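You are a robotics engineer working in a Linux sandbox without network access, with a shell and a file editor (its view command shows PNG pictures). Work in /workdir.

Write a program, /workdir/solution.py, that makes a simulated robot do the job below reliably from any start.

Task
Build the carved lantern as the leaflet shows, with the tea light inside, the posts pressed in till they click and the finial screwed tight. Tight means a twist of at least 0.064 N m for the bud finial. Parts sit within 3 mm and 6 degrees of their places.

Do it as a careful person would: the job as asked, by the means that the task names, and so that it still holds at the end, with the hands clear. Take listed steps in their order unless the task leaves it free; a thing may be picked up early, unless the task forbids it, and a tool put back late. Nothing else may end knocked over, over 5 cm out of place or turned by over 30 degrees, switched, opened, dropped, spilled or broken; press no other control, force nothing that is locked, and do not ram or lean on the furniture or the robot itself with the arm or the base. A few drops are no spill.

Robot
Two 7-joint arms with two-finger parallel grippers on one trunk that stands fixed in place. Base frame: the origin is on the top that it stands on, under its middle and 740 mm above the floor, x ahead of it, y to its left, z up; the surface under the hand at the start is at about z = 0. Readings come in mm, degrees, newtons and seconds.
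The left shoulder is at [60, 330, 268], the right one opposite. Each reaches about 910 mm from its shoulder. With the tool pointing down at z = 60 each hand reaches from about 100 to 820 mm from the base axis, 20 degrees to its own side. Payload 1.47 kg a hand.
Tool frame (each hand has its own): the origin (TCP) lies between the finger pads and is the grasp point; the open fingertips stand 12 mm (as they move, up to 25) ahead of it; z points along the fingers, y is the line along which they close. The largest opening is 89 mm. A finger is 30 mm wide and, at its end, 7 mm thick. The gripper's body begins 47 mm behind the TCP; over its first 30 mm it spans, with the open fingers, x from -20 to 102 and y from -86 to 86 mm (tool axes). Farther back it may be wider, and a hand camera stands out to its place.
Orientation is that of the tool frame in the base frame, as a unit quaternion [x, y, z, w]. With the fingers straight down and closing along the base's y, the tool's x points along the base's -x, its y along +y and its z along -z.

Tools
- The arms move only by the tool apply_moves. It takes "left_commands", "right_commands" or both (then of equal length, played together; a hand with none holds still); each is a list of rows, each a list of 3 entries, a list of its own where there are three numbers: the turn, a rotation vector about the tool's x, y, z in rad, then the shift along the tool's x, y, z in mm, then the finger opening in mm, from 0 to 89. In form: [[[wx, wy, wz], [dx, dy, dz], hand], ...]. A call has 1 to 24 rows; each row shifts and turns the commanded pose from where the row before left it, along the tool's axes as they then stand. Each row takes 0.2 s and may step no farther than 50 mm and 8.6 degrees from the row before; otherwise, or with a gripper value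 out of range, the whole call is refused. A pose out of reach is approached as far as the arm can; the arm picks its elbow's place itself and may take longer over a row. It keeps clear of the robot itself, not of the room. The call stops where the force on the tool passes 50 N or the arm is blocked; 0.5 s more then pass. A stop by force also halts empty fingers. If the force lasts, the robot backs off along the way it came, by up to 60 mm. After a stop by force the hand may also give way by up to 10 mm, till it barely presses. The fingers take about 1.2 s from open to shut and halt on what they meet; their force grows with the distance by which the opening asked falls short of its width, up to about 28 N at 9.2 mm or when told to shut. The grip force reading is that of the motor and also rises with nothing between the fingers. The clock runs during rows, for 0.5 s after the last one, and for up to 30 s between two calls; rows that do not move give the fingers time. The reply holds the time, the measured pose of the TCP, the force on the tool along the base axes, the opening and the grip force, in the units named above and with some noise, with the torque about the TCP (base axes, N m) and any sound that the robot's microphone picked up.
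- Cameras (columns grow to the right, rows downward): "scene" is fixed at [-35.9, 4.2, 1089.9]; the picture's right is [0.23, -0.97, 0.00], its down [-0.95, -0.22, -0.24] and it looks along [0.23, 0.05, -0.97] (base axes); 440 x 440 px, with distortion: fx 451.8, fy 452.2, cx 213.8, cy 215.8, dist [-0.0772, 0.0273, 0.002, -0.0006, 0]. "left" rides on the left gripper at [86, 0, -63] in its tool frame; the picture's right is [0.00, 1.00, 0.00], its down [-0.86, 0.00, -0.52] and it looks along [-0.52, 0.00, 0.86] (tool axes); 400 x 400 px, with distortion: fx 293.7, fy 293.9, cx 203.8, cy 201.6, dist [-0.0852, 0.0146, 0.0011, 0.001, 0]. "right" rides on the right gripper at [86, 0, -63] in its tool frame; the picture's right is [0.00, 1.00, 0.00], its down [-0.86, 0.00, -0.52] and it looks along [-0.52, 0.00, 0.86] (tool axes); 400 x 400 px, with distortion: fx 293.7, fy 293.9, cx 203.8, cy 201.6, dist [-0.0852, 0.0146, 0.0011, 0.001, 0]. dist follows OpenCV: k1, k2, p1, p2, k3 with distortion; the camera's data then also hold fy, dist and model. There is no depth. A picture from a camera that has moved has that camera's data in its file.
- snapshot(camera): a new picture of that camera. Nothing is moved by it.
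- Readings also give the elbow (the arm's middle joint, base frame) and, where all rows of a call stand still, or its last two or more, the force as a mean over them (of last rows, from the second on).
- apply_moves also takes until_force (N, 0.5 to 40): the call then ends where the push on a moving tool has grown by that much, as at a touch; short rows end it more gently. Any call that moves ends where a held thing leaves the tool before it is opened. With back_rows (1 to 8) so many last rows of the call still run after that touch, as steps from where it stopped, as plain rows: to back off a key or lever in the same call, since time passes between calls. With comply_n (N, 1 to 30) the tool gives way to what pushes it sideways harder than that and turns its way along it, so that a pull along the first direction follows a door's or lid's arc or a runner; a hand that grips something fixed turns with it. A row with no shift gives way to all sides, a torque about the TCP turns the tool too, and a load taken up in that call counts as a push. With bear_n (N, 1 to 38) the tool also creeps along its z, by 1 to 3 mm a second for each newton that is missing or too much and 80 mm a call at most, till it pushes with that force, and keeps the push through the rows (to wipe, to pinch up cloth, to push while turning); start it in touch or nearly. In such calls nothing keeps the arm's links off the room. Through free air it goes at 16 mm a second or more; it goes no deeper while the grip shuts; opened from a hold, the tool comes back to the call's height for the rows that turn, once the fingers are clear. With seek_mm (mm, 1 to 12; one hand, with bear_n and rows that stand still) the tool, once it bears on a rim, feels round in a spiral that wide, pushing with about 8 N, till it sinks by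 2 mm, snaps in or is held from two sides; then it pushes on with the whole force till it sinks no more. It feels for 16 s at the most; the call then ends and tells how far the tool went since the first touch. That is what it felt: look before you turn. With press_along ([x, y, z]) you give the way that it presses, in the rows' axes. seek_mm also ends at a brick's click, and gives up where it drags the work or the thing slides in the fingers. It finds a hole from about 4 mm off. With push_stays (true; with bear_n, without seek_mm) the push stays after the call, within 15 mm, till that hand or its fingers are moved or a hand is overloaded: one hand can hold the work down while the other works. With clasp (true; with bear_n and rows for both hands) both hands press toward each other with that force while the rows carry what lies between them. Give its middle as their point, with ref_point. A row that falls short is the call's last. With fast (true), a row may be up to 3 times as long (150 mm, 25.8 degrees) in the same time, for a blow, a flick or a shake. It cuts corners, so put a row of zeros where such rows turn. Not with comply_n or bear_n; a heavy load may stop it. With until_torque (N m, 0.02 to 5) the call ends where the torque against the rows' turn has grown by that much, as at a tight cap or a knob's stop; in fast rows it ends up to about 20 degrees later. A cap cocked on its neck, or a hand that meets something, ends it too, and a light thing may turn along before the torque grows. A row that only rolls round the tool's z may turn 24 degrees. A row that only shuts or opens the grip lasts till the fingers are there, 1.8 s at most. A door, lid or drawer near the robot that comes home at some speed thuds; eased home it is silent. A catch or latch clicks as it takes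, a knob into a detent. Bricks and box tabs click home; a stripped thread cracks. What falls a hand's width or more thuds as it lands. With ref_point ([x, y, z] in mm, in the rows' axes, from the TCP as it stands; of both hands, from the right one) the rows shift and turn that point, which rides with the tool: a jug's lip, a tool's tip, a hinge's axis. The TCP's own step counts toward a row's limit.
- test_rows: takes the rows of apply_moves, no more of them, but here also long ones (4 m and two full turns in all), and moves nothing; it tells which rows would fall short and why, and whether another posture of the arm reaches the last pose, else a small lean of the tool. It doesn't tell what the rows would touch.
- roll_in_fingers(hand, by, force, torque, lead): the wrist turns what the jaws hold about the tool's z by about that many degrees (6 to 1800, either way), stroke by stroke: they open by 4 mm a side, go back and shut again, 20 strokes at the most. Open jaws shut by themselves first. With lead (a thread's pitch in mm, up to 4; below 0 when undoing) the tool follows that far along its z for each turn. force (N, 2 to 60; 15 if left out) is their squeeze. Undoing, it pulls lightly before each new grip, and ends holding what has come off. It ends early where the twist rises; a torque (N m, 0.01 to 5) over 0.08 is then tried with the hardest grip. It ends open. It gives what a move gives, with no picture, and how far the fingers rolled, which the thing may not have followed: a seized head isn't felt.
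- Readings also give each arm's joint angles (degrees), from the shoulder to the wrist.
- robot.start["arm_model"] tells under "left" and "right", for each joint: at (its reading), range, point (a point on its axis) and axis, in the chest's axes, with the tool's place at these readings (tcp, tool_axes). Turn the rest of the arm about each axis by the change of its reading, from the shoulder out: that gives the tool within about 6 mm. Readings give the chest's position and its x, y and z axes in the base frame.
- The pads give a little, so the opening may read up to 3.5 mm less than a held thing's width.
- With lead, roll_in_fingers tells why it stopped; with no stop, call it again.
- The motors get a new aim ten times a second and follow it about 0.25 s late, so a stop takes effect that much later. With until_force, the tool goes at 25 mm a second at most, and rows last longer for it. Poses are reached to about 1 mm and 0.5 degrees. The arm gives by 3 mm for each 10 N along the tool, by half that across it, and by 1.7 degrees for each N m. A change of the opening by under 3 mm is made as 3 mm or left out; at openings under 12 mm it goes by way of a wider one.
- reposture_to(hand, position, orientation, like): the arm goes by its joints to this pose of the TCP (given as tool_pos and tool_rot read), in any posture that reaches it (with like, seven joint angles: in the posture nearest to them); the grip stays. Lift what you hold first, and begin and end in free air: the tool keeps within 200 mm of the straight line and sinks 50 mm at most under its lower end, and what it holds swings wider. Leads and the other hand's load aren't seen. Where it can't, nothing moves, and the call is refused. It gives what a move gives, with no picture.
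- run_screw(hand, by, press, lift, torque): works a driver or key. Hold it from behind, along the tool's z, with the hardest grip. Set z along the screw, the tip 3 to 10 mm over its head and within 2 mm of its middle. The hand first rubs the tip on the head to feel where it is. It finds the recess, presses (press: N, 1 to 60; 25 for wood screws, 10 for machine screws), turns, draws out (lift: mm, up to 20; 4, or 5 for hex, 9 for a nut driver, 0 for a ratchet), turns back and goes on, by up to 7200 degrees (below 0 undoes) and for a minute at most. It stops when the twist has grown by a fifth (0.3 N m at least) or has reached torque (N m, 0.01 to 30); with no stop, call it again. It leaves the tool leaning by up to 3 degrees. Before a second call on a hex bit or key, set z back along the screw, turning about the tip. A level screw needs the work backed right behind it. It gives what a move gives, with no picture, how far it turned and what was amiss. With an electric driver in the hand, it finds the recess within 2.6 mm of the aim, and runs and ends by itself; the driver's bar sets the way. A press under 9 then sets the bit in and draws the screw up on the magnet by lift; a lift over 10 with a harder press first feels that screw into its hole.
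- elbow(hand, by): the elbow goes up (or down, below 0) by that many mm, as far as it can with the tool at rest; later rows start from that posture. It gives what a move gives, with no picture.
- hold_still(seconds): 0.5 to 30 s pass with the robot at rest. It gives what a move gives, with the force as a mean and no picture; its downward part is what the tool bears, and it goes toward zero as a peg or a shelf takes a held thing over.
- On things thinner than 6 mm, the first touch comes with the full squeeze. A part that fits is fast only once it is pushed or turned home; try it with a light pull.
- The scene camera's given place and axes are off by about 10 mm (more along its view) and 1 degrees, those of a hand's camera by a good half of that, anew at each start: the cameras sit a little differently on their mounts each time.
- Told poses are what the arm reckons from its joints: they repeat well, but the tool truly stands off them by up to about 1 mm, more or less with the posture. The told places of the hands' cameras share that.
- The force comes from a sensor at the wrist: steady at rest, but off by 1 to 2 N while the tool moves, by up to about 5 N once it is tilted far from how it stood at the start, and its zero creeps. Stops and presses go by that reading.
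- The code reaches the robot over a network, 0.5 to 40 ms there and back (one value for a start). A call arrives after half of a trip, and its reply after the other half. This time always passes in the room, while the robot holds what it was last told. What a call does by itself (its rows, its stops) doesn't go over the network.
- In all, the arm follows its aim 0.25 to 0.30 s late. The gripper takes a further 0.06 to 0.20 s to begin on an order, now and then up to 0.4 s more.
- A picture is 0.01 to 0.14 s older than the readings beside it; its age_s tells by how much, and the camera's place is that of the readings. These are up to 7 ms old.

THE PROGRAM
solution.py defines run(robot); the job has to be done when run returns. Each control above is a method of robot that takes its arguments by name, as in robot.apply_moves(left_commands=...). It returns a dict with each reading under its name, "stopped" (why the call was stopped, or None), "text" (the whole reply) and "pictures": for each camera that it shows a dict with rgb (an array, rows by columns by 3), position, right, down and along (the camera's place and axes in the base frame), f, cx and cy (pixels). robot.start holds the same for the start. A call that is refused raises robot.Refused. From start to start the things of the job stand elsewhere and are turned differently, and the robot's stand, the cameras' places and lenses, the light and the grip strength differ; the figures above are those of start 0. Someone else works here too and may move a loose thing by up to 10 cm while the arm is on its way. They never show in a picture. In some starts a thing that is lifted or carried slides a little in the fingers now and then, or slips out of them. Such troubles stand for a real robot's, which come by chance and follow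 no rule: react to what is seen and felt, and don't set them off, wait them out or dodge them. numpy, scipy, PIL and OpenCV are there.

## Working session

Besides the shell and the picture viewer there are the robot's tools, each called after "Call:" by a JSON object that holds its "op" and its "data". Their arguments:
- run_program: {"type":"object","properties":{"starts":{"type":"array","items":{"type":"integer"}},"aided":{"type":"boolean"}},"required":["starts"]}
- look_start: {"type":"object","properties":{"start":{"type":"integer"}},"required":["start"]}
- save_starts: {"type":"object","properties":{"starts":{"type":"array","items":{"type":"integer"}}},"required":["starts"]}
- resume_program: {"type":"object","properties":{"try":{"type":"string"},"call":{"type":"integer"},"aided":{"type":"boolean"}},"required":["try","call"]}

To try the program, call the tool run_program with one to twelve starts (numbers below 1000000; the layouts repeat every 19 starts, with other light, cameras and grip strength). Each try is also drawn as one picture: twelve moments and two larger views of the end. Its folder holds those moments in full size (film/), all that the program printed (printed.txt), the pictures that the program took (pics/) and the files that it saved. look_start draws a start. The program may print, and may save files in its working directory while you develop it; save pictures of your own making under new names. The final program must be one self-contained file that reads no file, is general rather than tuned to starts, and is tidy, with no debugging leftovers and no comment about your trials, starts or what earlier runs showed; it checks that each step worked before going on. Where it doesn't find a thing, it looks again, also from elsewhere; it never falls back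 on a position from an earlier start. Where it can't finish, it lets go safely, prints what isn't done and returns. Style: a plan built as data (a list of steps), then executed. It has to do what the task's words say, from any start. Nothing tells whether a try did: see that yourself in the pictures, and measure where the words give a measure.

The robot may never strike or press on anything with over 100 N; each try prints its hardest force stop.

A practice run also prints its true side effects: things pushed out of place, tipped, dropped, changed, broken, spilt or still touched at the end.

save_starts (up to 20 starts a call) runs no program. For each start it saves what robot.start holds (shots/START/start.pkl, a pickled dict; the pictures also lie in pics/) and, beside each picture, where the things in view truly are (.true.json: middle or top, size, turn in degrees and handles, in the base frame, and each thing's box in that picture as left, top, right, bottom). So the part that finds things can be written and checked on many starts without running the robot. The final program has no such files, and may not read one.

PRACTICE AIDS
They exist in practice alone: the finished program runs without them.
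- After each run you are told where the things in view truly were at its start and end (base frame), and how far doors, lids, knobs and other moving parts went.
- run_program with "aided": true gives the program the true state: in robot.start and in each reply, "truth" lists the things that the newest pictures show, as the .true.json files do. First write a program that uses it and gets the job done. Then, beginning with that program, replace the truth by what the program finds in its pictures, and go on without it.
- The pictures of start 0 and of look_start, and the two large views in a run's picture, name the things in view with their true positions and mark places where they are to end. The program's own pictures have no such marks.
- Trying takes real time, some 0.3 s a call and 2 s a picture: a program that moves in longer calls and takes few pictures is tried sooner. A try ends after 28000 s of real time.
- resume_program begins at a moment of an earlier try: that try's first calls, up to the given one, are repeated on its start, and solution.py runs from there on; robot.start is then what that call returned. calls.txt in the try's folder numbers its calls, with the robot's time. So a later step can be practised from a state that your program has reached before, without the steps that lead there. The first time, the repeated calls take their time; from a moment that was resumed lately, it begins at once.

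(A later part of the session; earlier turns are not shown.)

```bash
cd /workdir; cp -r src bak/src_0442; sed -i '/the upper chamfers show how far/d' src/b_shapes.py; cat src/c_view.py src/d_hand.py
```

```text
# ---------------------------------------------------------------- pictures and model fitting

# The hand camera's nominal pose in the tool frame.
MOUNT = placed(pitched(-31.06) @ at(yaw=90), (86, 0, -63))


class View:
    """A picture of a hand camera, with the pose of the tool that it rode on."""

    def __init__(self, picture, hand):
        self.rgb = np.asarray(picture["rgb"], np.float32)
        self.focal = np.array([picture["f"], picture["fy"]])
        self.middle = np.array([picture["cx"], picture["cy"]])
        self.dist = np.asarray(picture["dist"], float)
        told = np.eye(4)
        told[:3, :3] = Rotation.from_matrix(
            np.column_stack([picture["right"], picture["down"], picture["along"]])).as_matrix()
        self.hand = hand
        self.tool = placed(told @ inv(MOUNT), hand.tool[:3, 3])
        self.fingers = moved(finger_shape(hand.width), self.tool).solids
        smooth = cv2.GaussianBlur(self.rgb, (0, 0), 1.0)
        scale = 8 * (cv2.GaussianBlur(self.rgb.mean(axis=2), (0, 0), 2.5) + 25)[..., None]
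        gx, gy = cv2.Sobel(smooth, -1, 1, 0) / scale, cv2.Sobel(smooth, -1, 0, 1) / scale
        self.tensor = np.stack([(gx * gx).sum(2), 2 * (gx * gy).sum(2), (gy * gy).sum(2)], axis=-1)

    @property
    def camera(self):
        return self.tool @ self.hand.mount

    @property
    def eye(self):
        return self.camera[:3, 3]

    def project(self, points):
        local = (points - self.eye) @ self.camera[:3, :3]
        depth = np.maximum(local[..., 2], 1e-3)
        x, y = np.clip(local[..., 0] / depth, -1.5, 1.5), np.clip(local[..., 1] / depth, -1.5, 1.5)
        k1, k2, p1, p2, k3 = self.dist
        r2 = x * x + y * y
        radial = 1 + r2 * (k1 + r2 * (k2 + r2 * k3))
        bent = [x * radial + 2 * p1 * x * y + p2 * (r2 + 2 * x * x),
                y * radial + 2 * p2 * x * y + p1 * (r2 + 2 * y * y)]
        return np.stack(bent, axis=-1) * self.focal + self.middle

    def on_level(self, pixels, z):
        """Where the rays through these pixels meet the level z."""
        matrix = np.array([[self.focal[0], 0, self.middle[0]], [0, self.focal[1], self.middle[1]], [0, 0, 1]])
        flat = cv2.undistortPoints(np.reshape(pixels, (-1, 1, 2)).astype(float), matrix, self.dist)[:, 0]
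        rays = np.c_[flat, np.ones(len(flat))] @ self.camera[:3, :3].T
        return self.eye + rays * ((z - self.eye[2]) / rays[:, 2:])

    def inside(self, pixels, margin=4):
        size = np.array(self.rgb.shape[1::-1])
        return ((pixels > margin) & (pixels < size - 1 - margin)).all(axis=-1)

    def depth(self, points, solids, grow=0.0):
        """The share of each point's way to the eye that lies behind or in the solids, grown by that much."""
        rays = self.eye - points
        out = np.zeros(len(points))
        for planes in solids:
            gap = points @ planes[:, :3].T + planes[:, 3] - grow
            rate = rays @ planes[:, :3].T
            cross = -gap / np.where(np.abs(rate) < 1e-9, 1e-9, rate)
            enter = np.where(rate < 0, cross, 0).max(axis=1).clip(min=0)
            leave = np.where(rate >= 0, cross, 1).min(axis=1).clip(max=1)
            out = np.maximum(out, leave * (enter < leave))
        return out

    def hidden(self, points, solids, grow=0.0):
        return self.depth(points, solids, grow) > 0

    def visible(self, shape, frame, others):
        """The edge samples of the shape that show at that pose."""
        world = moved(shape, frame)
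        e = world.edges
        rays = unit(self.eye - e[:, :3])
        first, second = (e[:, 6:9] * rays).sum(1), (e[:, 9:12] * rays).sum(1)
        keep = (first * second < 0) | ((e[:, 12] > 0) & (np.minimum(first, second) > 0.12))
        keep &= self.inside(self.project(e[:, :3])) & (np.abs((e[:, 3:6] * rays).sum(1)) < 0.985)
        index = np.flatnonzero(keep)
        points = e[index, :3]
        lost = self.hidden(points, world.solids, -0.2) | self.hidden(points, self.fingers)
        lost |= self.hidden(points + 2 * rays[index], others, 0.6)
        return shape.edges[index[~lost]]

    def traces(self, edges, frames):
        """Pixels and picture normals of edge samples, for one pose or a stack of them."""
        turn = np.swapaxes(frames[..., :3, :3], -1, -2)
        points = edges[:, :3] @ turn + frames[..., None, :3, 3]
        pixels = self.project(points)
        tangents = unit(self.project(points + edges[:, 3:6] @ turn) - pixels)
        return pixels, tangents[..., ::-1] * (-1, 1)

    def support(self, edges, frames):
        """How well the picture's edges agree with the samples, summed for each pose."""
        pixels, normals = self.traces(edges, frames)
        cells = np.clip(np.rint(pixels).astype(int), 0, np.array(self.rgb.shape[1::-1]) - 1)
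        xx, xy, yy = np.moveaxis(self.tensor[cells[..., 1], cells[..., 0]], -1, 0)
        nx, ny = normals[..., 0], normals[..., 1]
        across = np.maximum(xx * nx * nx + xy * nx * ny + yy * ny * ny, 0)
        strength = np.sqrt(across) - np.sqrt(np.maximum(xx + yy - across, 0))
        return (np.tanh(strength.clip(min=0) / 0.1) * self.inside(pixels)).sum(axis=-1)

    def nearest_edges(self, pixels, normals, span):
        """Offset along each normal to the picture's edge, and that edge's contrast."""
        offsets = steps(span + 1.5, 0.5)
        tangents = normals[:, ::-1] * (1, -1)
        profile = 0
        for side in (-0.8, 0.0, 0.8):
            spots = (pixels + side * tangents)[:, None] + offsets[:, None] * normals[:, None]
            profile += cv2.remap(self.rgb, spots.astype(np.float32), None, cv2.INTER_CUBIC,
                                 borderMode=cv2.BORDER_REPLICATE) / 3
        slope = norm(profile[:, 3:] - profile[:, :-3], axis=2)
        places = (offsets[3:] + offsets[:-3])[1:-1] / 2
        before, here, after = slope[:, :-2], slope[:, 1:-1], slope[:, 2:]
        peaks = here * (here >= before) * (here > after)
        best = (peaks * np.exp(-0.5 * (places / (0.7 * span)) ** 2)).argmax(axis=1)
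        pick = np.arange(len(best)), best
        bend = np.minimum(before[pick] - 2 * here[pick] + after[pick], -1e-6)
        shift = places[best] + 0.5 * np.clip(0.5 * (before[pick] - after[pick]) / bend, -0.5, 0.5)
        return shift, peaks[pick] / (profile.mean(axis=(1, 2)) + 25)


# score: the share of the visible edge samples that the pictures confirm; count: how many those are.
Fit = namedtuple("Fit", "pose score count information")
INDEPENDENT_SAMPLES = 25        # neighbouring samples err alike, so more than these add nothing


def nudges(grid, pivot):
    """A stack of small motions about the pivot: all combinations of the six coordinates' values."""
    values = np.array(list(itertools.product(*[np.atleast_1d(v) for v in grid])), float)
    return pose(pivot) @ poses_of(values) @ inv(pose(pivot))


def search(views, shape, frame, grid, others=(), pivot=(0, 0, 0)):
    """The pose on a grid round this one at which the shape's edges show best."""
    frames = frame @ nudges(grid, pivot)
    total = np.zeros(len(frames))
    for view in views:
        edges = view.visible(shape, frame, others)
        edges = edges[::1 + len(edges) // 220]
        for start in range(0, len(frames), 1000):
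            total[start:start + 1000] += view.support(edges, frames[start:start + 1000])
    return frames[total.argmax()] if total.any() else frame


def refine(views, shape, frame, slack, others=(), pivot=(0, 0, 0), prior=None):
    """Fit the shape's edges to the pictures. slack: how far each coordinate may be off the prior."""
    slack = np.array(slack, float)
    free = np.flatnonzero(slack)
    centre = pose(pivot)
    start = (frame if prior is None else prior) @ centre
    state = coords(inv(start) @ frame @ centre)
    state[slack == 0] = 0

    def current(values):
        return start @ pose(values[:3], values[3:]) @ inv(centre)

    good, information = np.zeros(0, bool), np.zeros((len(free), len(free)))
    for span in (4.0, 3.0, 2.0, 1.5):
        gaps, slopes, contrasts = [], [], []
        now = current(state)
        probes = [current(state + 0.01 * np.eye(6)[k]) for k in free]
        for view in views:
            edges = view.visible(shape, now, others)
            if len(edges):
                pixels, normals = view.traces(edges, now)
                gap, contrast = view.nearest_edges(pixels, normals, span)
                shifts = [view.project(carry(probe, edges[:, :3])) - pixels for probe in probes]
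                slopes.append(np.column_stack([(shift * normals).sum(1) / 0.01 for shift in shifts]))
                gaps.append(gap)
                contrasts.append(contrast)
        if not gaps:
            break
        gap, slope, contrast = np.concatenate(gaps), np.vstack(slopes), np.concatenate(contrasts)
        trust = np.clip((contrast - 0.04) / 0.16, 0, 1)
        trust *= 2 * min(1.0, INDEPENDENT_SAMPLES / max(trust.sum(), 1.0))
        change = np.zeros(len(free))
        for width in span * np.array([0.8, 0.5, 0.35, 0.25, 0.25]):
            weight = trust / (1 + ((gap - slope @ change) / width) ** 2) ** 2
            information = slope.T @ (slope * weight[:, None])
            change = np.linalg.solve(information + np.diag(slack[free] ** -2.0),
                                     slope.T @ (weight * gap) - state[free] / slack[free] ** 2)
        state[free] += change
        good = (np.abs(gap - slope @ change) < 0.8) & (contrast > 0.08)
    return Fit(current(state), good.mean() if len(good) else 0.0, int(good.sum()), information)


def better(fit, other, margin=0.0):
    """Whether the fit beats the other one clearly enough, considering how far apart they are."""
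    return fit.score > other.score + max(margin, min(0.15, 0.03 + 0.03 * norm(coords(inv(other.pose) @ fit.pose))))


def follow(views, shape, frame, slack, grid, others=()):
    """Fit a shape that has most likely stayed where it was, but may have moved as far as the grid reaches."""
    stayed = refine(views, shape, frame, slack, others)
    loose = [limit if np.ndim(values) == 0 else 3.0 for limit, values in zip(slack, grid)]
    shifted = refine(views, shape, search(views, shape, frame, grid, others), loose, others)
    print("   follow", coords(inv(frame) @ stayed.pose), round(stayed.score, 2), stayed.count, "|", coords(inv(frame) @ shifted.pose), round(shifted.score, 2), shifted.count, "SHIFT" * bool(better(shifted, stayed)))  # dev
    return shifted if better(shifted, stayed) else stayed

# ---------------------------------------------------------------- the hands

def twist_and_swing(tool):
    """A tool's orientation as its yaw and the rotation vector by which it then leans."""
    upright = tool @ DOWN
    _, _, z, w = Rotation.from_matrix(upright[:3, :3]).as_quat()
    yaw = wrap(math.degrees(2 * math.atan2(z, w)))
    return yaw, coords(at(yaw=-yaw) @ upright)[3:]


def tool_at(position, yaw, pitch=0.0, roll=0.0):
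    """A tool pointing down; at yaw 0 its camera is on the -x side, and a pitch above 0 lifts the camera."""
    return placed(at(yaw=yaw) @ pose(turn=(roll, pitch, 0)) @ DOWN, position)


SHOULDER_HEIGHT = 268.0
UPPER_ARM, FOREARM = 293 + 52.5j, 342.5 - 77.5j     # length along the link's axis, and offset across it
FOLDED, STRETCH = 148.0, 635.0      # how near to the shoulder and how far from it the wrist's centre may be
HIGH = 330.0                        # a tool at this height passes over everything
PARKED = 130.0                      # the bearing at which an idle arm is out of the other's way
FRONT = 590.0                       # on its way, the arm stays behind this x unless its goal lies beyond

COLUMN = 100.0                      # a load keeps this far from the axis of either arm's column
SHOULDERS = {"left": np.array([60.0, 330.0]), "right": np.array([60.0, -330.0])}

# span: from the shoulder to the wrist's centre; elbow: its height; wrist, forearm: the poses of those links.
Posture = namedtuple("Posture", "joints span elbow wrist forearm")


def easy(posture):
    """Whether the posture keeps well within the joints' ranges."""
    roll, bend, turn = posture.joints[4:]
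    return FOLDED < posture.span < STRETCH and abs(roll) < min(100, 45 + 2 * bend) and bend < 160 and abs(turn) < 152


def off_columns(shape, frame):
    """The shift that takes a thing at this pose clear of the arms' columns."""
    points = carry(frame, shape.edges[:, :3])[:, :2]
    return np.r_[sum(max(COLUMN - norm(points - axis, axis=1).min(), 0) * unit(points.mean(axis=0) - axis)
                     for axis in SHOULDERS.values()), 0]


class Hand:
    """One arm with its gripper and camera."""

    def __init__(self, robot, readings, side):
        self.robot, self.readings, self.side = robot, readings, side
        self.sign = 1 if side == "left" else -1
        self.shoulder = SHOULDERS[side]
        self.home = at(*self.shoulder, 0, PARKED * self.sign) @ tool_at((540, 0, HIGH), 180)
        self.mount = MOUNT
        self.opening = 89.0
        self.aim = self.tool
        self.heard = ""
        self.load = None                # the thing that it holds
        self.hold = None                # the grip by which it took that thing
        self.held = None                # that thing's pose in the tool frame

    def read(self, name):
        return np.array(self.readings[f"{self.side}_{name}"], float)

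    @property
    def tool(self):
        return pose(self.read("tool_pos"), Rotation.from_quat(self.read("tool_rot")).as_rotvec(degrees=True))

    @property
    def width(self):
        return float(self.read("gripper_width"))

    @property
    def empty(self):
        return self.width < 2.5

    @property
    def hang(self):
        """About how far the load hangs below the tool."""
        return 0.0 if self.load is None else norm(self.held[:3, 3])

    def call(self, control, **arguments):
        reply = getattr(self.robot, control)(**arguments)
        self.readings.update(reply)
        self.heard += " ".join(line for line in reply["text"].splitlines() if line.startswith("heard"))
        return reply

    def look(self):
        return View(self.robot.snapshot(camera=self.side)["pictures"][self.side], self)

    def posture(self, tool):
        """The plain posture that gives the tool this pose: elbow up, and the wrist bent forward.

        The wrist's centre lies on a circle round the tool's axis, where the wrist's hinge is square to the forearm.
        Points of the arm's upright plane are complex numbers: height, and distance outward.
        """
        axis, up = tool[:3, 2], np.array([0.0, 0.0, 1.0])
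        aside = circle(1, 0, 120) @ tool[:3, :3].T
        centre = tool[:3, 3] - WRIST_BACK * axis + WRIST_ASIDE * aside
        offset = centre - (*self.shoulder, SHOULDER_HEIGHT)
        outward, line = unit(offset * (1, 1, 0)), offset[:, 2] + 1j * norm(offset[:, :2], axis=1)
        upper, lower, span = abs(UPPER_ARM), abs(FOREARM), abs(line)
        cosine = np.clip((upper ** 2 + span ** 2 - lower ** 2) / (2 * upper * span), -1, 1)
        elbow = upper * line / span * np.exp(-1j * np.arccos(cosine))
        lean, slope = np.angle(elbow / UPPER_ARM), np.angle((line - elbow) / FOREARM)
        forearm = outward * np.sin(slope)[:, None] + up * np.cos(slope)[:, None]
        level, hinge = np.cross(up, outward), np.cross(axis, aside)
        roll = np.arctan2((np.cross(level, hinge) * forearm).sum(1), (level * hinge).sum(1))
        skew = (forearm * hinge).sum(1)
        bend = np.arctan2((np.cross(forearm, axis) * hinge).sum(1), forearm @ axis)
        joints = np.degrees([np.arctan2(outward[:, 1], outward[:, 0]), lean, 0 * lean, (slope - lean) % math.tau,
                             roll, bend, np.linspace(math.pi, -math.pi, len(aside), endpoint=False)]).T
        joints[:, ::2] *= -self.sign
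        k = np.argmin(np.abs(roll) + 10 * (bend < -0.4) + 100 * (skew * np.roll(skew, 1) > 0))
        return Posture(joints[k], span[k], SHOULDER_HEIGHT + elbow[k].real,
                       along(centre[k], hinge[k], axis), along(centre[k], level[k], forearm[k]))

    def bent(self, tool):
        """How far the wrist's joints are from their middles at this pose, in degrees; far more if it isn't easy."""
        posture = self.posture(tool)
        return abs(posture.joints[4]) + abs(posture.joints[6]) + 500 * (not easy(posture))

    def can_hold(self, goal):
        """Whether the arm comes down easily to this pose of the tool."""
        return self.elbow_room(goal) > 0 and easy(self.posture(goal)) and all(
            easy(self.posture(self.raised(goal, height))) for height in (goal[2, 3] + 70, HIGH))

    def elbow_room(self, tool):
        """How far the hand and the wrist stay from the other arm's shoulder while that arm is parked."""
        other = at(*self.shoulder * (1, -1), 0, -PARKED * self.sign)
        points = carry(inv(other), np.vstack([carry(tool, hand_points(50)), self.arm(tool)]))[:, :2]
        return norm((np.abs(points) - (60, 122)).clip(min=0), axis=1).min()

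    def poised(self, exactly=False):
        """Whether the arm stands in about its plain posture."""
        plain = self.posture(self.aim)
        off = np.abs(self.read("joint angles") - plain.joints)
        limits = (12, 25, 45, 45) if exactly else (180, 75, 45, 45)
        return (off[::2] < limits).all() and self.read("elbow")[2] > plain.elbow - 60

    def feasible(self, tool):
        """The pose, shifted as far as is needed to reach it and to keep the load off the columns."""
        if self.load:
            tool = pose(off_columns(self.load.shape, tool @ self.held)) @ tool
        for _ in range(20):
            excess = self.posture(tool).span - STRETCH
            if excess < 0:
                break
            tool = pose((*((excess + 1) * unit(self.shoulder - tool[:2, 3])), 0)) @ tool
        return tool

    def raised(self, tool, height):
        return self.feasible(placed(tool, (*tool[:2, 3], max(height, tool[2, 3]))))

    def arm(self, tool):
        """Points on the wrist and the forearm."""
        posture = self.posture(tool)
        return np.vstack([carry(posture.wrist, WRIST), carry(posture.forearm, SLEEVE)])

    def outline(self, tool):
        """Points on the hand and its load."""
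        if self.load is None:
            return carry(tool, hand_points(round(self.opening)))
        return carry(tool, np.vstack([hand_points(round(self.width)), carry(self.held, self.load.shape.edges[::3, :3])]))

    def front(self, tool):
        """How far ahead of the robot the hand and the wrist reach."""
        return max(self.outline(tool)[:, 0].max(), self.arm(tool)[:, 0].max())

    def polar(self, tool):
        """Distance and bearing from the shoulder, and the wrist's turn from 'camera outward'."""
        offset = tool[:2, 3] - self.shoulder
        bearing = math.degrees(math.atan2(offset[1], offset[0]))
        return norm(offset), bearing, wrap(twist_and_swing(tool)[0] - bearing + 180)

    def rows(self, poses):
        moves = [coords(inv(a) @ b) for a, b in zip([self.aim] + poses, poses)]
        return [[np.radians(m[3:]).tolist(), m[:3].tolist(), float(self.opening)] for m in moves]

    def play(self, poses, **options):
        """Run through the poses. Returns why the arm stopped, or None."""
        for first in range(0, len(poses), 24):
            part, start = poses[first:first + 24], self.aim
            stopped = self.call("apply_moves", **{self.side + "_commands": self.rows(part)}, **options)["stopped"]
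            self.aim = part[-1]
            if stopped:
                way = unit(self.aim[:3, 3] - start[:3, 3])
                halt = placed(self.aim, start[:3, 3] + way * (way @ (self.tool[:3, 3] - start[:3, 3])))
                off = coords(inv(halt) @ self.tool)
                self.aim = halt if norm(off[:3]) < 3 and norm(off[3:]) < 2 else self.tool
            if self.load and (self.empty or "left the tool" in (stopped or "")):
                raise Slipped(self.load)
            if stopped:
                return stopped
        return None

    def arrive(self, stopped):
        """Check that the tool got to where it was sent, giving it a moment more if it lags."""
        for last in (False, True):
            off = coords(inv(self.aim) @ self.tool)
            if not stopped and norm(off[:3]) < 4 and norm(off[3:]) < 3:
                self.aim = self.aim @ pose(0.35 * off[:3], 0.35 * off[3:])
                return
            if not (stopped or last):
                self.call("hold_still", seconds=0.5)
        self.aim = self.tool
        if stopped:
            raise Blocked(f"the {self.side} arm has met something")
        raise Short(f"the {self.side} hand does not get to where it is needed")

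    def move(self, poses):
        """Run through the poses in free air. Where that fails, back off along them."""
        way = [self.aim] + poses
        try:
            self.arrive(self.play(poses))
        except (Short, Blocked):
            nearest = np.argmin([norm(coords(inv(tool) @ self.aim) * (1, 1, 1, 5, 5, 5)) for tool in way])
            self.play(self.straight(way[max(nearest - 2, 0)]))
            raise

    def straight(self, goal, step=40.0, start=None):
        start = self.aim if start is None else start
        turn = coords(inv(start) @ goal)[3:]
        shift = goal[:3, 3] - start[:3, 3]
        count = max(1, math.ceil(norm(shift) / step), math.ceil(norm(turn) / 8))
        return [placed(start @ pose(turn=turn * k / count), start[:3, 3] + shift * k / count)
                for k in range(1, count + 1)]

    def arc(self, goal, start=None):
        """Poses on a way round the shoulder that keeps the wrist off the ends of its range."""
        start = self.aim if start is None else start
        ends = np.array([np.r_[self.polar(t), t[2, 3], twist_and_swing(t)[1]] for t in (start, goal)])
        wrist = self.sign * self.read("joint angles")[6]
        limit = max(FRONT, self.front(start), self.front(goal))
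        if abs(ends[0, 2]) > 140 and abs(wrist) > 100:
            ends[0, 2] = wrist + wrap(ends[0, 2] - wrist)
        for count in itertools.count(1):
            poses = []
            for radius, bearing, twist, z, *swing in np.linspace(*ends, count + 1):
                spot = at(*self.shoulder, z, bearing) @ at(radius)
                tool = self.feasible(spot @ at(yaw=twist - 180) @ pose(turn=swing) @ DOWN)
                poses.append(at(min(limit - self.front(tool), 0)) @ tool)
            moves = np.array([coords(inv(a) @ b) for a, b in zip(poses, poses[1:])])
            if norm(moves[:, :3], axis=1).max() < 42 and norm(moves[:, 3:], axis=1).max() < 8.3:
                return poses[1:]

    def across(self, goal, height):
        """Poses that go up to the height, and across to the place over the goal."""
        up = self.raised(self.aim, height)
        return self.straight(up) + self.arc(self.raised(goal, height), up)

    def sweep(self, goal, height):
        """Go up to the height and across to the place over the goal, keeping the elbow up. Returns whether it got there."""
        poses = self.across(goal, height)
        with contextlib.suppress(Short):
            for first in range(0, len(poses), 8):
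                self.move(poses[first:first + 8])
                for _ in range(3):
                    if self.read("elbow")[2] < self.posture(self.aim).elbow - 25:
                        self.call("elbow", hand=self.side, by=300)
            return True
        return False

    def unwind(self, goal):
        """Go by the joints, high above the table, to the plain posture over the goal. Returns whether it got there."""
        height = HIGH + self.hang
        over = self.raised(goal, height)
        with contextlib.suppress(Short, self.robot.Refused):
            self.line(self.raised(self.aim, height))
            reply = self.call("reposture_to", hand=self.side, position=over[:3, 3].tolist(),
                              orientation=Rotation.from_matrix(over[:3, :3]).as_quat().tolist(),
                              like=self.posture(over).joints.tolist())
            self.aim = over
            self.arrive(reply["stopped"])
            return True
        print("unwind refused")  # dev
        return False

    def go(self, goal, height, exactly=False):
        """Go up to the height, across and down to the goal, unwinding the arm on the way if it needs that."""
        if not (self.sweep(goal, height) and self.poised(exactly) or self.unwind(goal)):
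            aside = at(*self.shoulder, 0, 60 * self.sign) @ tool_at((450, 0, HIGH), 180)
            self.sweep(aside, max(height, HIGH + self.hang))
            self.unwind(aside)
            self.sweep(goal, max(height, HIGH + self.hang))
        over = self.raised(goal, height)
        self.move(self.straight(over) + self.straight(goal, start=over))

    def visit(self, goal, height):
        """Go to the goal if the arm can. Returns whether it is there."""
        with contextlib.suppress(Short):
            if self.can_hold(goal):
                far = norm(goal[:3, 3] - self.aim[:3, 3]) > 280
                self.go(goal, max(height, HIGH * far) + self.hang)
                return True
        return False

    def line(self, goal, step=40.0):
        self.move(self.straight(goal, step))

    def lifted(self, by):
        return at(z=by) @ self.aim

    def grip(self, width):
        self.opening = width
        self.play([self.aim])

    def ease(self, goal, force, step=5.0):
        """Go slowly to the goal, or until the push has grown by the force. Returns whether it touched."""
        return self.play(self.straight(goal, step), until_force=force) is not None

    def lower(self, by, force, step=2.0):
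        return self.ease(self.lifted(-by), force, step)

    def bear(self, force, **options):
        """Creep downward until the tool pushes with that force."""
        self.play([self.aim] * 4, bear_n=force, press_along=(-self.aim[2, :3]).tolist(), **options)
        self.aim = self.tool if options else self.lifted(self.tool[2, 3] - self.aim[2, 3])

    def twist(self):
        """The torque on the resting tool about the vertical."""
        self.call("hold_still", seconds=1.0)
        return self.read("ft_torque")[2]

    def facing(self, target, yaw, pitch, distance, aside=(0.0, 0.0)):
        """The tool's pose from which the camera sees the target at that distance."""
        tool = tool_at((0, 0, 0), yaw, pitch)
        return placed(tool, np.asarray(target, float) - carry(tool @ self.mount, (*aside, distance)))

    def outward(self, position):
        """The yaw at which the camera is on the side away from the shoulder."""
        return self.polar(pose(position))[1] + 180
```

```bash
cd /workdir; cat src/h_job.py
```

```text
# ---------------------------------------------------------------- handling the parts

# pose: the tool in the thing's frame; opening: of the fingers before they shut; width: of what they then hold;
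# back: how far behind the grip the hand pauses for a look; leeway: by how much the width may differ;
# lean: how the thing is tipped when it is stood on its foot, to rock upright as the fingers open.
Grip = namedtuple("Grip", "pose opening width back leeway lean", defaults=[4.0, np.eye(4)])

# How a part goes into a seat. entry: how far above its seat it can first meet a rim; inside: the height under
# which it is past that rim; forces: with which it is lowered home, one after the other; standoff: how far the hand
# stands back to look past the part.
Entry = namedtuple("Entry", "entry inside forces standoff")

# grips: by which a part is put into one of the seats on its support; spare: further grips, for turning it over;
# under: grips of its underside; rough: grips in which it may turn, good only for getting it out of a cramped place.
Fitting = namedtuple("Fitting", "grips seats entry spare under rough", defaults=[[], [], []])

# A hand takes the thing from the pose start by the grip, and puts it at the pose goal.
Carry = namedtuple("Carry", "hand thing grip start goal final")

# Sideways offsets with which a part is offered to its place, one for each attempt.
OFFERS = ((0, 0), (0, 0), (0.8, 0), (0, 0.8), (-0.8, 0), (0, -0.8), (1.5, 1.5), (-1.5, -1.5), (1.5, -1.5), (-1.5, 1.5))
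SLIDE_ROOM = 42.0       # kept free under a held part between two looks, as it may slide down in the fingers
SEATED = 2.2            # a part stands no higher than this above its seat
RACKING = Entry(18, 10, (4,), 0)
DETOUR = 6.0            # the cost of setting a part down on its way
AWKWARD = 30.0          # a cost at which it is worth looking for such a detour
PASSING = (400, 0, 360) # where one hand passes a part to the other
FINISHED = joined(block((-62, 62), (-62, 62), (0, 148)), moved(ROOF, at(z=140.5)))      # the lantern's bulk


def leaning(place, grip):
    """How a thing is tipped when it is set down at that place by that grip."""
    return grip.lean if lean_of(place) < 45 else np.eye(4)


def vacant(places, things):
    """Those of the places at which none of the things stands."""
    taken = np.array([thing.pose[:3, 3] for thing in things if thing.pose is not None])
    return [place for place in places if norm(taken - place[:3, 3], axis=1).min() > 3]


class Handling(Bench):
    """Reaching for things, taking them and putting them somewhere."""

    # ------------------------------------------------------------ room and reach

    def room(self, points, solids, limit=25.0):
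        """The least distance, up to the limit, from the points to the solids, the robot's stand and the scenery."""
        return clearance(points, solids + FIXTURES + self.scenery, limit)

    def strain(self, hand, tool, opening):
        """How awkward it is for the arm to come down to this pose of the tool; infinite where it can't."""
        if tool[2, 2] > -0.45 or (hand_points(round(opening)) @ tool[2, :3]).min() + tool[2, 3] < 0.8:
            return math.inf
        if not hand.can_hold(tool):
            return math.inf
        posture, across = hand.posture(tool), max(-hand.sign * tool[1, 3] - 120, 0)
        tried = sum(norm(coords(inv(tool) @ other) / (10, 10, 10, 25, 25, 25)) < 1 for other in self.tried[hand.side])
        return ((posture.joints[6] / 120) ** 4 + (posture.joints[4] / 60) ** 2 + (posture.span / 450) ** 4
                + (FOLDED / posture.span) ** 4 + (max(25 - hand.elbow_room(tool), 0) / 8) ** 2
                + lean_of(tool @ DOWN) / 8 * (1 + across / 120) + 3 * tried)

    def squeeze(self, hand, tool, opening, solids):
        """How tight it is for the hand to come down to this pose; infinite where it would touch something."""
        points, arm = carry(tool, hand_points(round(opening))), hand.arm(tool)
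        arm_room = min(self.room(arm, solids, 60.0), arm[:, 2].min())
        if arm_room < 8:
            return math.inf
        shifts = (0, 0, 0), (0, 0, 30), (0, 0, 90), -55 * tool[:3, 2]
        room = self.room(np.vstack([points + shift for shift in shifts]), solids, 20.0)
        return ((20 - room) / 8) ** 2 + ((60 - arm_room) / 15) ** 2 if room > 3 else math.inf

    def approach(self, hand, thing, place, hold, opening, solids, standoff=0.0):
        """The least cost of having the thing at that place and the tool at hold in its frame; and its pose for that."""
        least, best = math.inf, None
        options = [(self.strain(hand, frame @ hold, opening), frame) for frame in thing.alike(place)]
        for cost, frame in sorted(options, key=lambda option: option[0]):
            if cost < least:
                cost += self.squeeze(hand, frame @ hold, opening, solids)
                cost += norm(off_columns(thing.shape, frame @ hold @ at(-standoff) @ inv(hold))) / 10
            if cost < least:
                least, best = cost, frame
        return least, best

    # ------------------------------------------------------------ planning a carry

    def stops(self, thing, rests):
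        """Poses at which the thing can be set down: in its rack, or in these rests on open spots of the table."""
        solids, chosen, start = self.solids(thing), [], (self.busy.aim if thing.pose is None else thing.pose)[:2, 3]

        def openness(spot):
            room = self.room(np.array([(*spot, z) for z in (5.0, 60.0, 120.0)]), solids, 110.0)
            return room + min(norm(spot - self.base.pose[:2, 3]) - 240, 0) - 0.1 * norm(spot - start)

        for spot in sorted(self.spots, key=openness, reverse=True):
            if len(chosen) < 10 and all(norm(spot - other) > 100 for other in chosen):
                chosen.append(spot)
        places = [at(*spot, 0, yaw) @ rest for spot in chosen for rest in rests
                  for yaw in range(0, max(thing.period(rest), 1), 30)]
        places = [place for place in places if self.room(carry(place, thing.shape.edges[:, :3]), solids) > 20]
        return places + vacant([thing.rack.pose @ slot for slot in self.slots.get(thing.rack, ())], self.things)

    def crowding(self, thing, place):
        """How much the thing, put there, would be in the way of picking up the others."""
        return sum((110 / max(30.0, norm(other.pose[:2, 3] - place[:2, 3]))) ** 4 for other in self.things
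                   if other is not thing and other.pose is not None and other not in self.racks and not other.racked)

    def plan(self, things, fitting, goals):
        """The first carry of the easiest way to bring one of the things, all of a kind, to one of the goals.

        Where no single carry does that well, the thing is set down on the way, up to three times.
        """
        ways = [(hand, grip) for hand in self.hands for grip in fitting.grips + fitting.spare]

        def table(places, cell):
            """For each place and each way, the cost and the thing's pose."""
            cells = [cell(place, hand, grip) for place in places for hand, grip in ways]
            return np.reshape([cost for cost, _ in cells], (-1, len(ways))), [frame for _, frame in cells]

        def pick(thing, hand, grip):
            if thing is self.busy.load:
                return (0 if hand is self.busy and grip is hand.hold else math.inf), None
            cost, frame = self.approach(hand, thing, thing.pose, grip.pose, grip.opening, self.solids(thing))
            return cost + 0.5 * (hand is not self.busy), frame

        def seat(place, hand, grip):
            if not any(grip is other for other in fitting.grips):
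                return math.inf, None
            return self.approach(hand, thing, place, grip.pose, grip.width + 16, solids, fitting.entry.standoff)

        def stop(place, hand, grip):
            return self.approach(hand, thing, place, leaning(place, grip) @ grip.pose, grip.opening, solids + finished)

        things = [self.busy.load] if self.busy.load else things
        picks, starts = table(things, pick)
        thing = things[picks.min(axis=1).argmin()]
        solids, finished = self.solids(thing), moved(FINISHED, self.base.pose).solids
        ends, frames = table(goals, seat)
        upright = [rest for rest in thing.rests if lean_of(rest) < 45]
        for rests, rounds in (upright, 1), (thing.rests, 3):
            if (picks.min(axis=0) + ends.min(axis=0)).min() > AWKWARD and picks.min() < math.inf:
                places = self.stops(thing, rests)
                costs, poses = table(places, stop)
                extra = DETOUR + np.array([self.crowding(thing, place) for place in places])
                for _ in range(rounds):
                    onward = extra + (costs + ends.min(axis=0)).min(axis=1)
                    ends, frames = np.vstack([ends, costs + onward[:, None]]), frames + poses
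        totals = picks.min(axis=0) + ends.min(axis=0)
        if totals.min() == math.inf:
            raise NoWay(f"there is no way to carry the {thing.name}")
        way = totals.argmin()
        first, last = picks[:, way].argmin(), ends[:, way].argmin()
        hand, grip = ways[way]
        print("plan", thing.name, hand.side, totals.min().round(2), "load" if self.busy.load else hand.posture(starts[first * len(ways) + way] @ grip.pose).joints.round(), hand.posture(frames[last * len(ways) + way] @ leaning(frames[last * len(ways) + way], grip) @ grip.pose).joints.round())  # dev
        return Carry(hand, things[first], grip, starts[first * len(ways) + way], frames[last * len(ways) + way],
                     last < len(goals))

    def plan_aside(self, thing, grips):
        """The easiest carry that takes the thing, by one of the grips, to where it can be set down."""
        def cost(grip):
            solids = self.solids(thing)
            costs = [self.approach(hand, thing, thing.pose, grip.pose, grip.opening, solids)[0] for hand in self.hands]
            return min(costs) + 3 * grip.leeway

        grips = [self.busy.hold] if self.busy.load else sorted(grips, key=cost)[:4]
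        return self.plan([thing], Fitting(grips, [], RACKING), self.stops(thing, thing.rests))._replace(final=False)

    def travel(self, hand, goal):
        """Take the hand to the goal, over everything that is on the table."""
        solids = self.solids()
        tallest = max(carry(t.pose, t.shape.edges[:, :3])[:, 2].max() for t in self.things if t.pose is not None)
        hang = max(tool[2, 3] - points(tool)[:, 2].min() for tool in (hand.aim, goal) for points in (hand.outline, hand.arm))
        for height in tallest + hang + (SLIDE_ROOM if hand.load else 25) + np.array([0, 45, 105]):
            poses = [tool for tool in hand.across(goal, height) if tool[2, 3] > height - 1]
            if all(self.room(points(tool), solids) > 10 for tool in poses for points in (hand.outline, hand.arm)):
                break
        hand.go(goal, height, exactly=self.room(hand.arm(goal), solids, 80.0) < 80)

    # ------------------------------------------------------------ looking

    def cover(self, hand, view, *but):
        """The solids that may hide something in the view."""
        load = moved(hand.load.shape, view.tool @ hand.held).solids if hand.load else []
        return self.solids(*but) + load

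    def sight(self, hand, view, things, reach):
        """Fit things that stand together to the view and correct their poses. Returns how far off they were."""
        lead = things[0]
        spot = at(*carry(lead.pose, lead.shape.edges[:, :3]).mean(axis=0)[:2])
        shape = joined(*[moved(thing.shape, inv(spot) @ thing.pose) for thing in things])
        turns = lead.symmetry or lean_of(lead.pose) > 30
        grid = (steps(reach, 1.5), steps(reach, 1.5), 0, 0, 0, steps(reach, 1.5) if turns else 0)
        print("sight", lead.name, end="")  # dev
        fit = follow([view], shape, spot, (0.8, 0.8, 0.3, 0, 0, 0.5 * bool(turns)), grid,
                     self.cover(hand, view, *things))
        if fit.score < 0.33 and not lead.racked:
            raise Moved(lead)
        if fit.count < 15 or lead.racked and fit.score < 0.6:       # a part may lean in its rack
            return 0.0
        for thing in things:
            thing.pose = fit.pose @ inv(spot) @ thing.pose
        return norm(fit.pose[:2, 3] - spot[:2, 3]) + 0.3 * abs(yaw_of(fit.pose))

    def sight_load(self, hand, view):
        """Fit the held thing to the view: it may have slid and tipped between the fingers. Returns how far it slid."""
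        shape, turns = moved(hand.load.shape, hand.held), bool(hand.load.symmetry)
        slack = np.array([0.5, 0.3, 0.4, 0.2 * turns, 0.3 * turns, 0.3 * turns])
        overlap = fingertip(hand.width) - shape.edges[:, 2].min()
        best = refine([view], shape, view.tool, slack)
        print("load", coords(inv(view.tool) @ best.pose), round(best.score, 2), best.count)  # dev
        for tips, slide in itertools.product(range(1 + turns), np.arange(0, min(overlap, SLIDE_ROOM + 10), 13)):
            start = view.tool @ pose(slide * unit(view.tool[2, :3] * (-1, 0, -1)))
            start = search([view], shape, start, (steps(5, 1), 0, steps(8, 1), 0, steps(18 * tips, 1.5), 0))
            fit = refine([view], shape, start, np.maximum(slack, (3, 0, 3, 0, 3 * tips, 0)))
            if better(fit, best, 0.1 * tips):
                best = fit
                print("   slide", slide, coords(inv(view.tool) @ fit.pose), round(fit.score, 2), fit.count)  # dev
        change = inv(view.tool) @ best.pose
        hand.held = change @ hand.held
        return norm(change[:3, 3])

    def rise(self, hand, thing):
        """How far above its pose the thing shows; infinite if it doesn't show there."""
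        view = hand.look()
        print("rise", thing.name, end="")  # dev
        fit = follow([view], thing.shape, thing.pose, (0.6, 0.6, 1, 0, 0, 0.5 * bool(thing.symmetry)),
                     (0, 0, np.arange(-2.0, SLIDE_ROOM), 0, 0, 0), self.cover(hand, view, thing))
        return fit.pose[2, 3] - thing.pose[2, 3] if fit.score > 0.33 else math.inf

    # ------------------------------------------------------------ taking and placing

    def take(self, hand, thing, grip):
        """Pick the thing up."""
        hand.opening, reach = grip.opening, 1.5 if thing.racked else 6
        self.tried[hand.side].append(thing.pose @ grip.pose)
        self.travel(hand, thing.pose @ grip.pose @ at(z=-grip.back))
        if self.sight(hand, hand.look(), [thing], reach) > 6:
            raise Moved(thing)
        goal = thing.pose @ grip.pose
        hand.line(goal @ at(z=8 - grip.back))
        try:
            if hand.ease(goal, 5, 8) or self.sight(hand, hand.look(), [thing], reach) > 3:
                raise Moved(thing)
            hand.grip(0)
            if abs(hand.width - grip.width) > grip.leeway:
                hand.grip(grip.opening)
                raise Moved(thing)
        except Moved:
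            hand.line(goal @ at(z=-grip.back))
            raise
        x, _, z, _, pitch, _ = coords(inv(hand.tool) @ thing.pose @ grip.pose)      # the pads take up the rest
        if not thing.racked:
            self.spots.append(carry(thing.pose, thing.shape.edges[:, :3]).mean(axis=0)[:2])
        hand.load, hand.hold, hand.held = thing, grip, pose((x, 0, z), (0, pitch, 0)) @ inv(grip.pose)
        thing.pose, thing.racked = None, False
        hand.heard = ""
        free = hand.feasible(hand.lifted(5))
        hand.move(hand.straight(free, 8) + hand.straight(at(z=20) @ free, 8, free))

    def offer(self, hand, support, seat, way):
        """Lower the held part into its seat on the support, the first of some things that stand together.

        Returns the height above the seat at which it stopped.
        """
        def tool_for(height, offset=(0, 0), standoff=0.0):
            tool = support[0].pose @ seat @ at(*offset, height) @ inv(hand.held)
            return hand.feasible(tool @ at(-standoff)) if standoff else tool

        def height():
            print("  at", coords(inv(support[0].pose @ seat) @ hand.tool @ hand.held))  # dev
            return (inv(support[0].pose @ seat) @ hand.tool @ hand.held)[2, 3]

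        def look(reach):
            view = hand.look()
            self.sight_load(hand, view)
            self.sight(hand, view, support, reach)

        clear = way.entry + (25 if way.standoff else SLIDE_ROOM)
        self.tried[hand.side].append(tool_for(0))
        self.travel(hand, tool_for(clear, standoff=way.standoff))
        look(9)
        for number, offset in enumerate(OFFERS):
            if not way.standoff:
                hand.ease(tool_for(way.entry + 7), 4)
                look(3)
            elif number:
                hand.line(tool_for(clear), 12)
                hand.line(tool_for(clear, standoff=way.standoff), 25)
                look(3)
            hand.line(tool_for(clear if way.standoff else way.entry + 7, offset), 12)
            print("offer", offset)  # dev
            if not hand.ease(tool_for(way.entry + 2, offset), 4):
                if not hand.ease(tool_for(way.inside - 3, offset), 3, 1.0):
                    break
            if self.sight_load(hand, hand.look()) < 2:
                if height() > way.inside:
                    hand.bear(5)
                if height() > way.inside:
                    hand.bear(5, seek_mm=2)
            if height() < way.inside:
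                break
            hand.line(hand.lifted(6))
        else:
            raise Failed(f"the {hand.load.name} does not go into its place")
        for force in way.forces:
            hand.lower(max(height(), 0) + 25, force, 3.0)
            if height() < SEATED:
                break
        return height()

    def let_go(self, hand, opening):
        hand.load.pose, hand.load = hand.tool @ hand.held, None
        hand.grip(opening)

    def set_down(self, hand, goal):
        """Set the held thing down, in its rack or on the table, and see that it stays there."""
        thing, rack, lean = hand.load, hand.load.rack, leaning(goal, hand.hold)
        racking = bool(rack) and lean_of(goal) < 45

        def tool_for(height):
            return at(z=height) @ goal @ lean @ inv(hand.held)

        if racking:
            self.offer(hand, [rack], inv(rack.pose) @ goal, RACKING)
        else:
            self.tried[hand.side].append(tool_for(0))
            self.travel(hand, tool_for(SLIDE_ROOM))
            self.sight_load(hand, hand.look())
            if not hand.ease(tool_for(4), 4):
                hand.lower(20, 2, 1.0)
        print("set down", coords(inv(goal) @ hand.tool @ hand.held @ inv(lean)))  # dev
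        if hand.tool[2, 3] > tool_for(25)[2, 3]:
            hand.line(hand.lifted(SLIDE_ROOM), 15)
            raise Failed(f"something is in the way of setting the {thing.name} down")
        self.let_go(hand, hand.hold.opening)
        thing.pose = goal if racking else placed(goal, (*(thing.pose @ inv(lean))[:2, 3], goal[2, 3]))
        thing.racked = racking
        hand.line(hand.aim @ at(z=-hand.hold.back), 10)
        self.sight(hand, hand.look(), [thing], 1.5 if racking else 6)

    def turn_over(self, thing, fitting):
        """Take an upturned thing by its underside, and pass it to the other hand."""
        if not self.busy.load:
            solids = self.solids(thing)
            options = [(*self.approach(hand, thing, thing.pose, grip.pose, grip.opening, solids), hand, grip)
                       for hand in self.hands for grip in fitting.under]
            cost, start, hand, grip = min(options, key=lambda option: option[0])
            if cost == math.inf:
                raise NoWay(f"there is no way to take the {thing.name}")
            self.use(hand)
            thing.pose = start
            self.take(hand, thing, grip)
        giver, taker, grip = self.busy, self.other(self.busy), fitting.grips[0]
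        goals = [frame @ inv(giver.held) for frame in thing.alike(pose(PASSING, (90 * giver.sign, 0, 0)))]
        giver.go(min(goals, key=giver.bent), HIGH + giver.hang)
        self.sight_load(giver, giver.look())
        fingers = moved(finger_shape(giver.width), giver.tool).solids
        goals = [frame @ grip.pose for frame in thing.alike(giver.tool @ giver.held)]
        goal = min(goals, key=lambda goal: taker.bent(goal) - 30 * clearance(carry(goal, hand_points(grip.opening)), fingers, 8.0))
        taker.opening = grip.opening
        taker.go(goal @ at(z=-110), HIGH)
        taker.line(goal @ at(z=-35))
        taker.ease(goal, 4)
        taker.grip(0)
        if abs(taker.width - grip.width) > grip.leeway:
            taker.grip(grip.opening)
            taker.line(goal @ at(z=-110))
            raise Blocked(f"the {taker.side} hand did not get hold of the {thing.name}")
        taker.load, taker.hold, taker.held = thing, grip, inv(taker.tool) @ goal @ inv(grip.pose)
        giver.load, self.busy = None, taker
        giver.grip(giver.hold.opening)
        giver.line(giver.aim @ at(z=-80))
        self.park(giver)
        taker.go(tool_at(PASSING, taker.outward(PASSING)), HIGH + taker.hang)

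    def fetch(self, parts, fitting, goals, ready_only=False):
        """Take one of the parts in a grip that fits one of the goals. Returns that last carry, still to be done."""
        for _ in range(5):
            for part in parts:
                if part.pose is None and part is not self.busy.load:
                    self.locate(part)
            try:
                move = self.plan(parts, fitting, goals)
            except NoWay:
                load = self.busy.load
                if fitting.under and lean_of(DOWN @ self.busy.held if load else parts[0].pose) > 90:
                    with contextlib.suppress(NoWay):
                        self.turn_over(parts[0], fitting)
                        continue
                if not (fitting.rough or load):
                    raise
                move = self.plan_aside(load or parts[0], fitting.rough)
            if move.final and ready_only:
                return move
            self.use(move.hand)
            if move.hand.load is None:
                move.thing.pose = move.start
                self.take(move.hand, move.thing, move.grip)
            if move.final:
                return move
            self.set_down(move.hand, move.goal)
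            if fitting.under:       # seen edge-on, it may have been taken the wrong way up
                self.locate(move.thing, move.goal[:2, 3])
        raise NoWay(f"the {parts[0].name} does not come to lie well")
```

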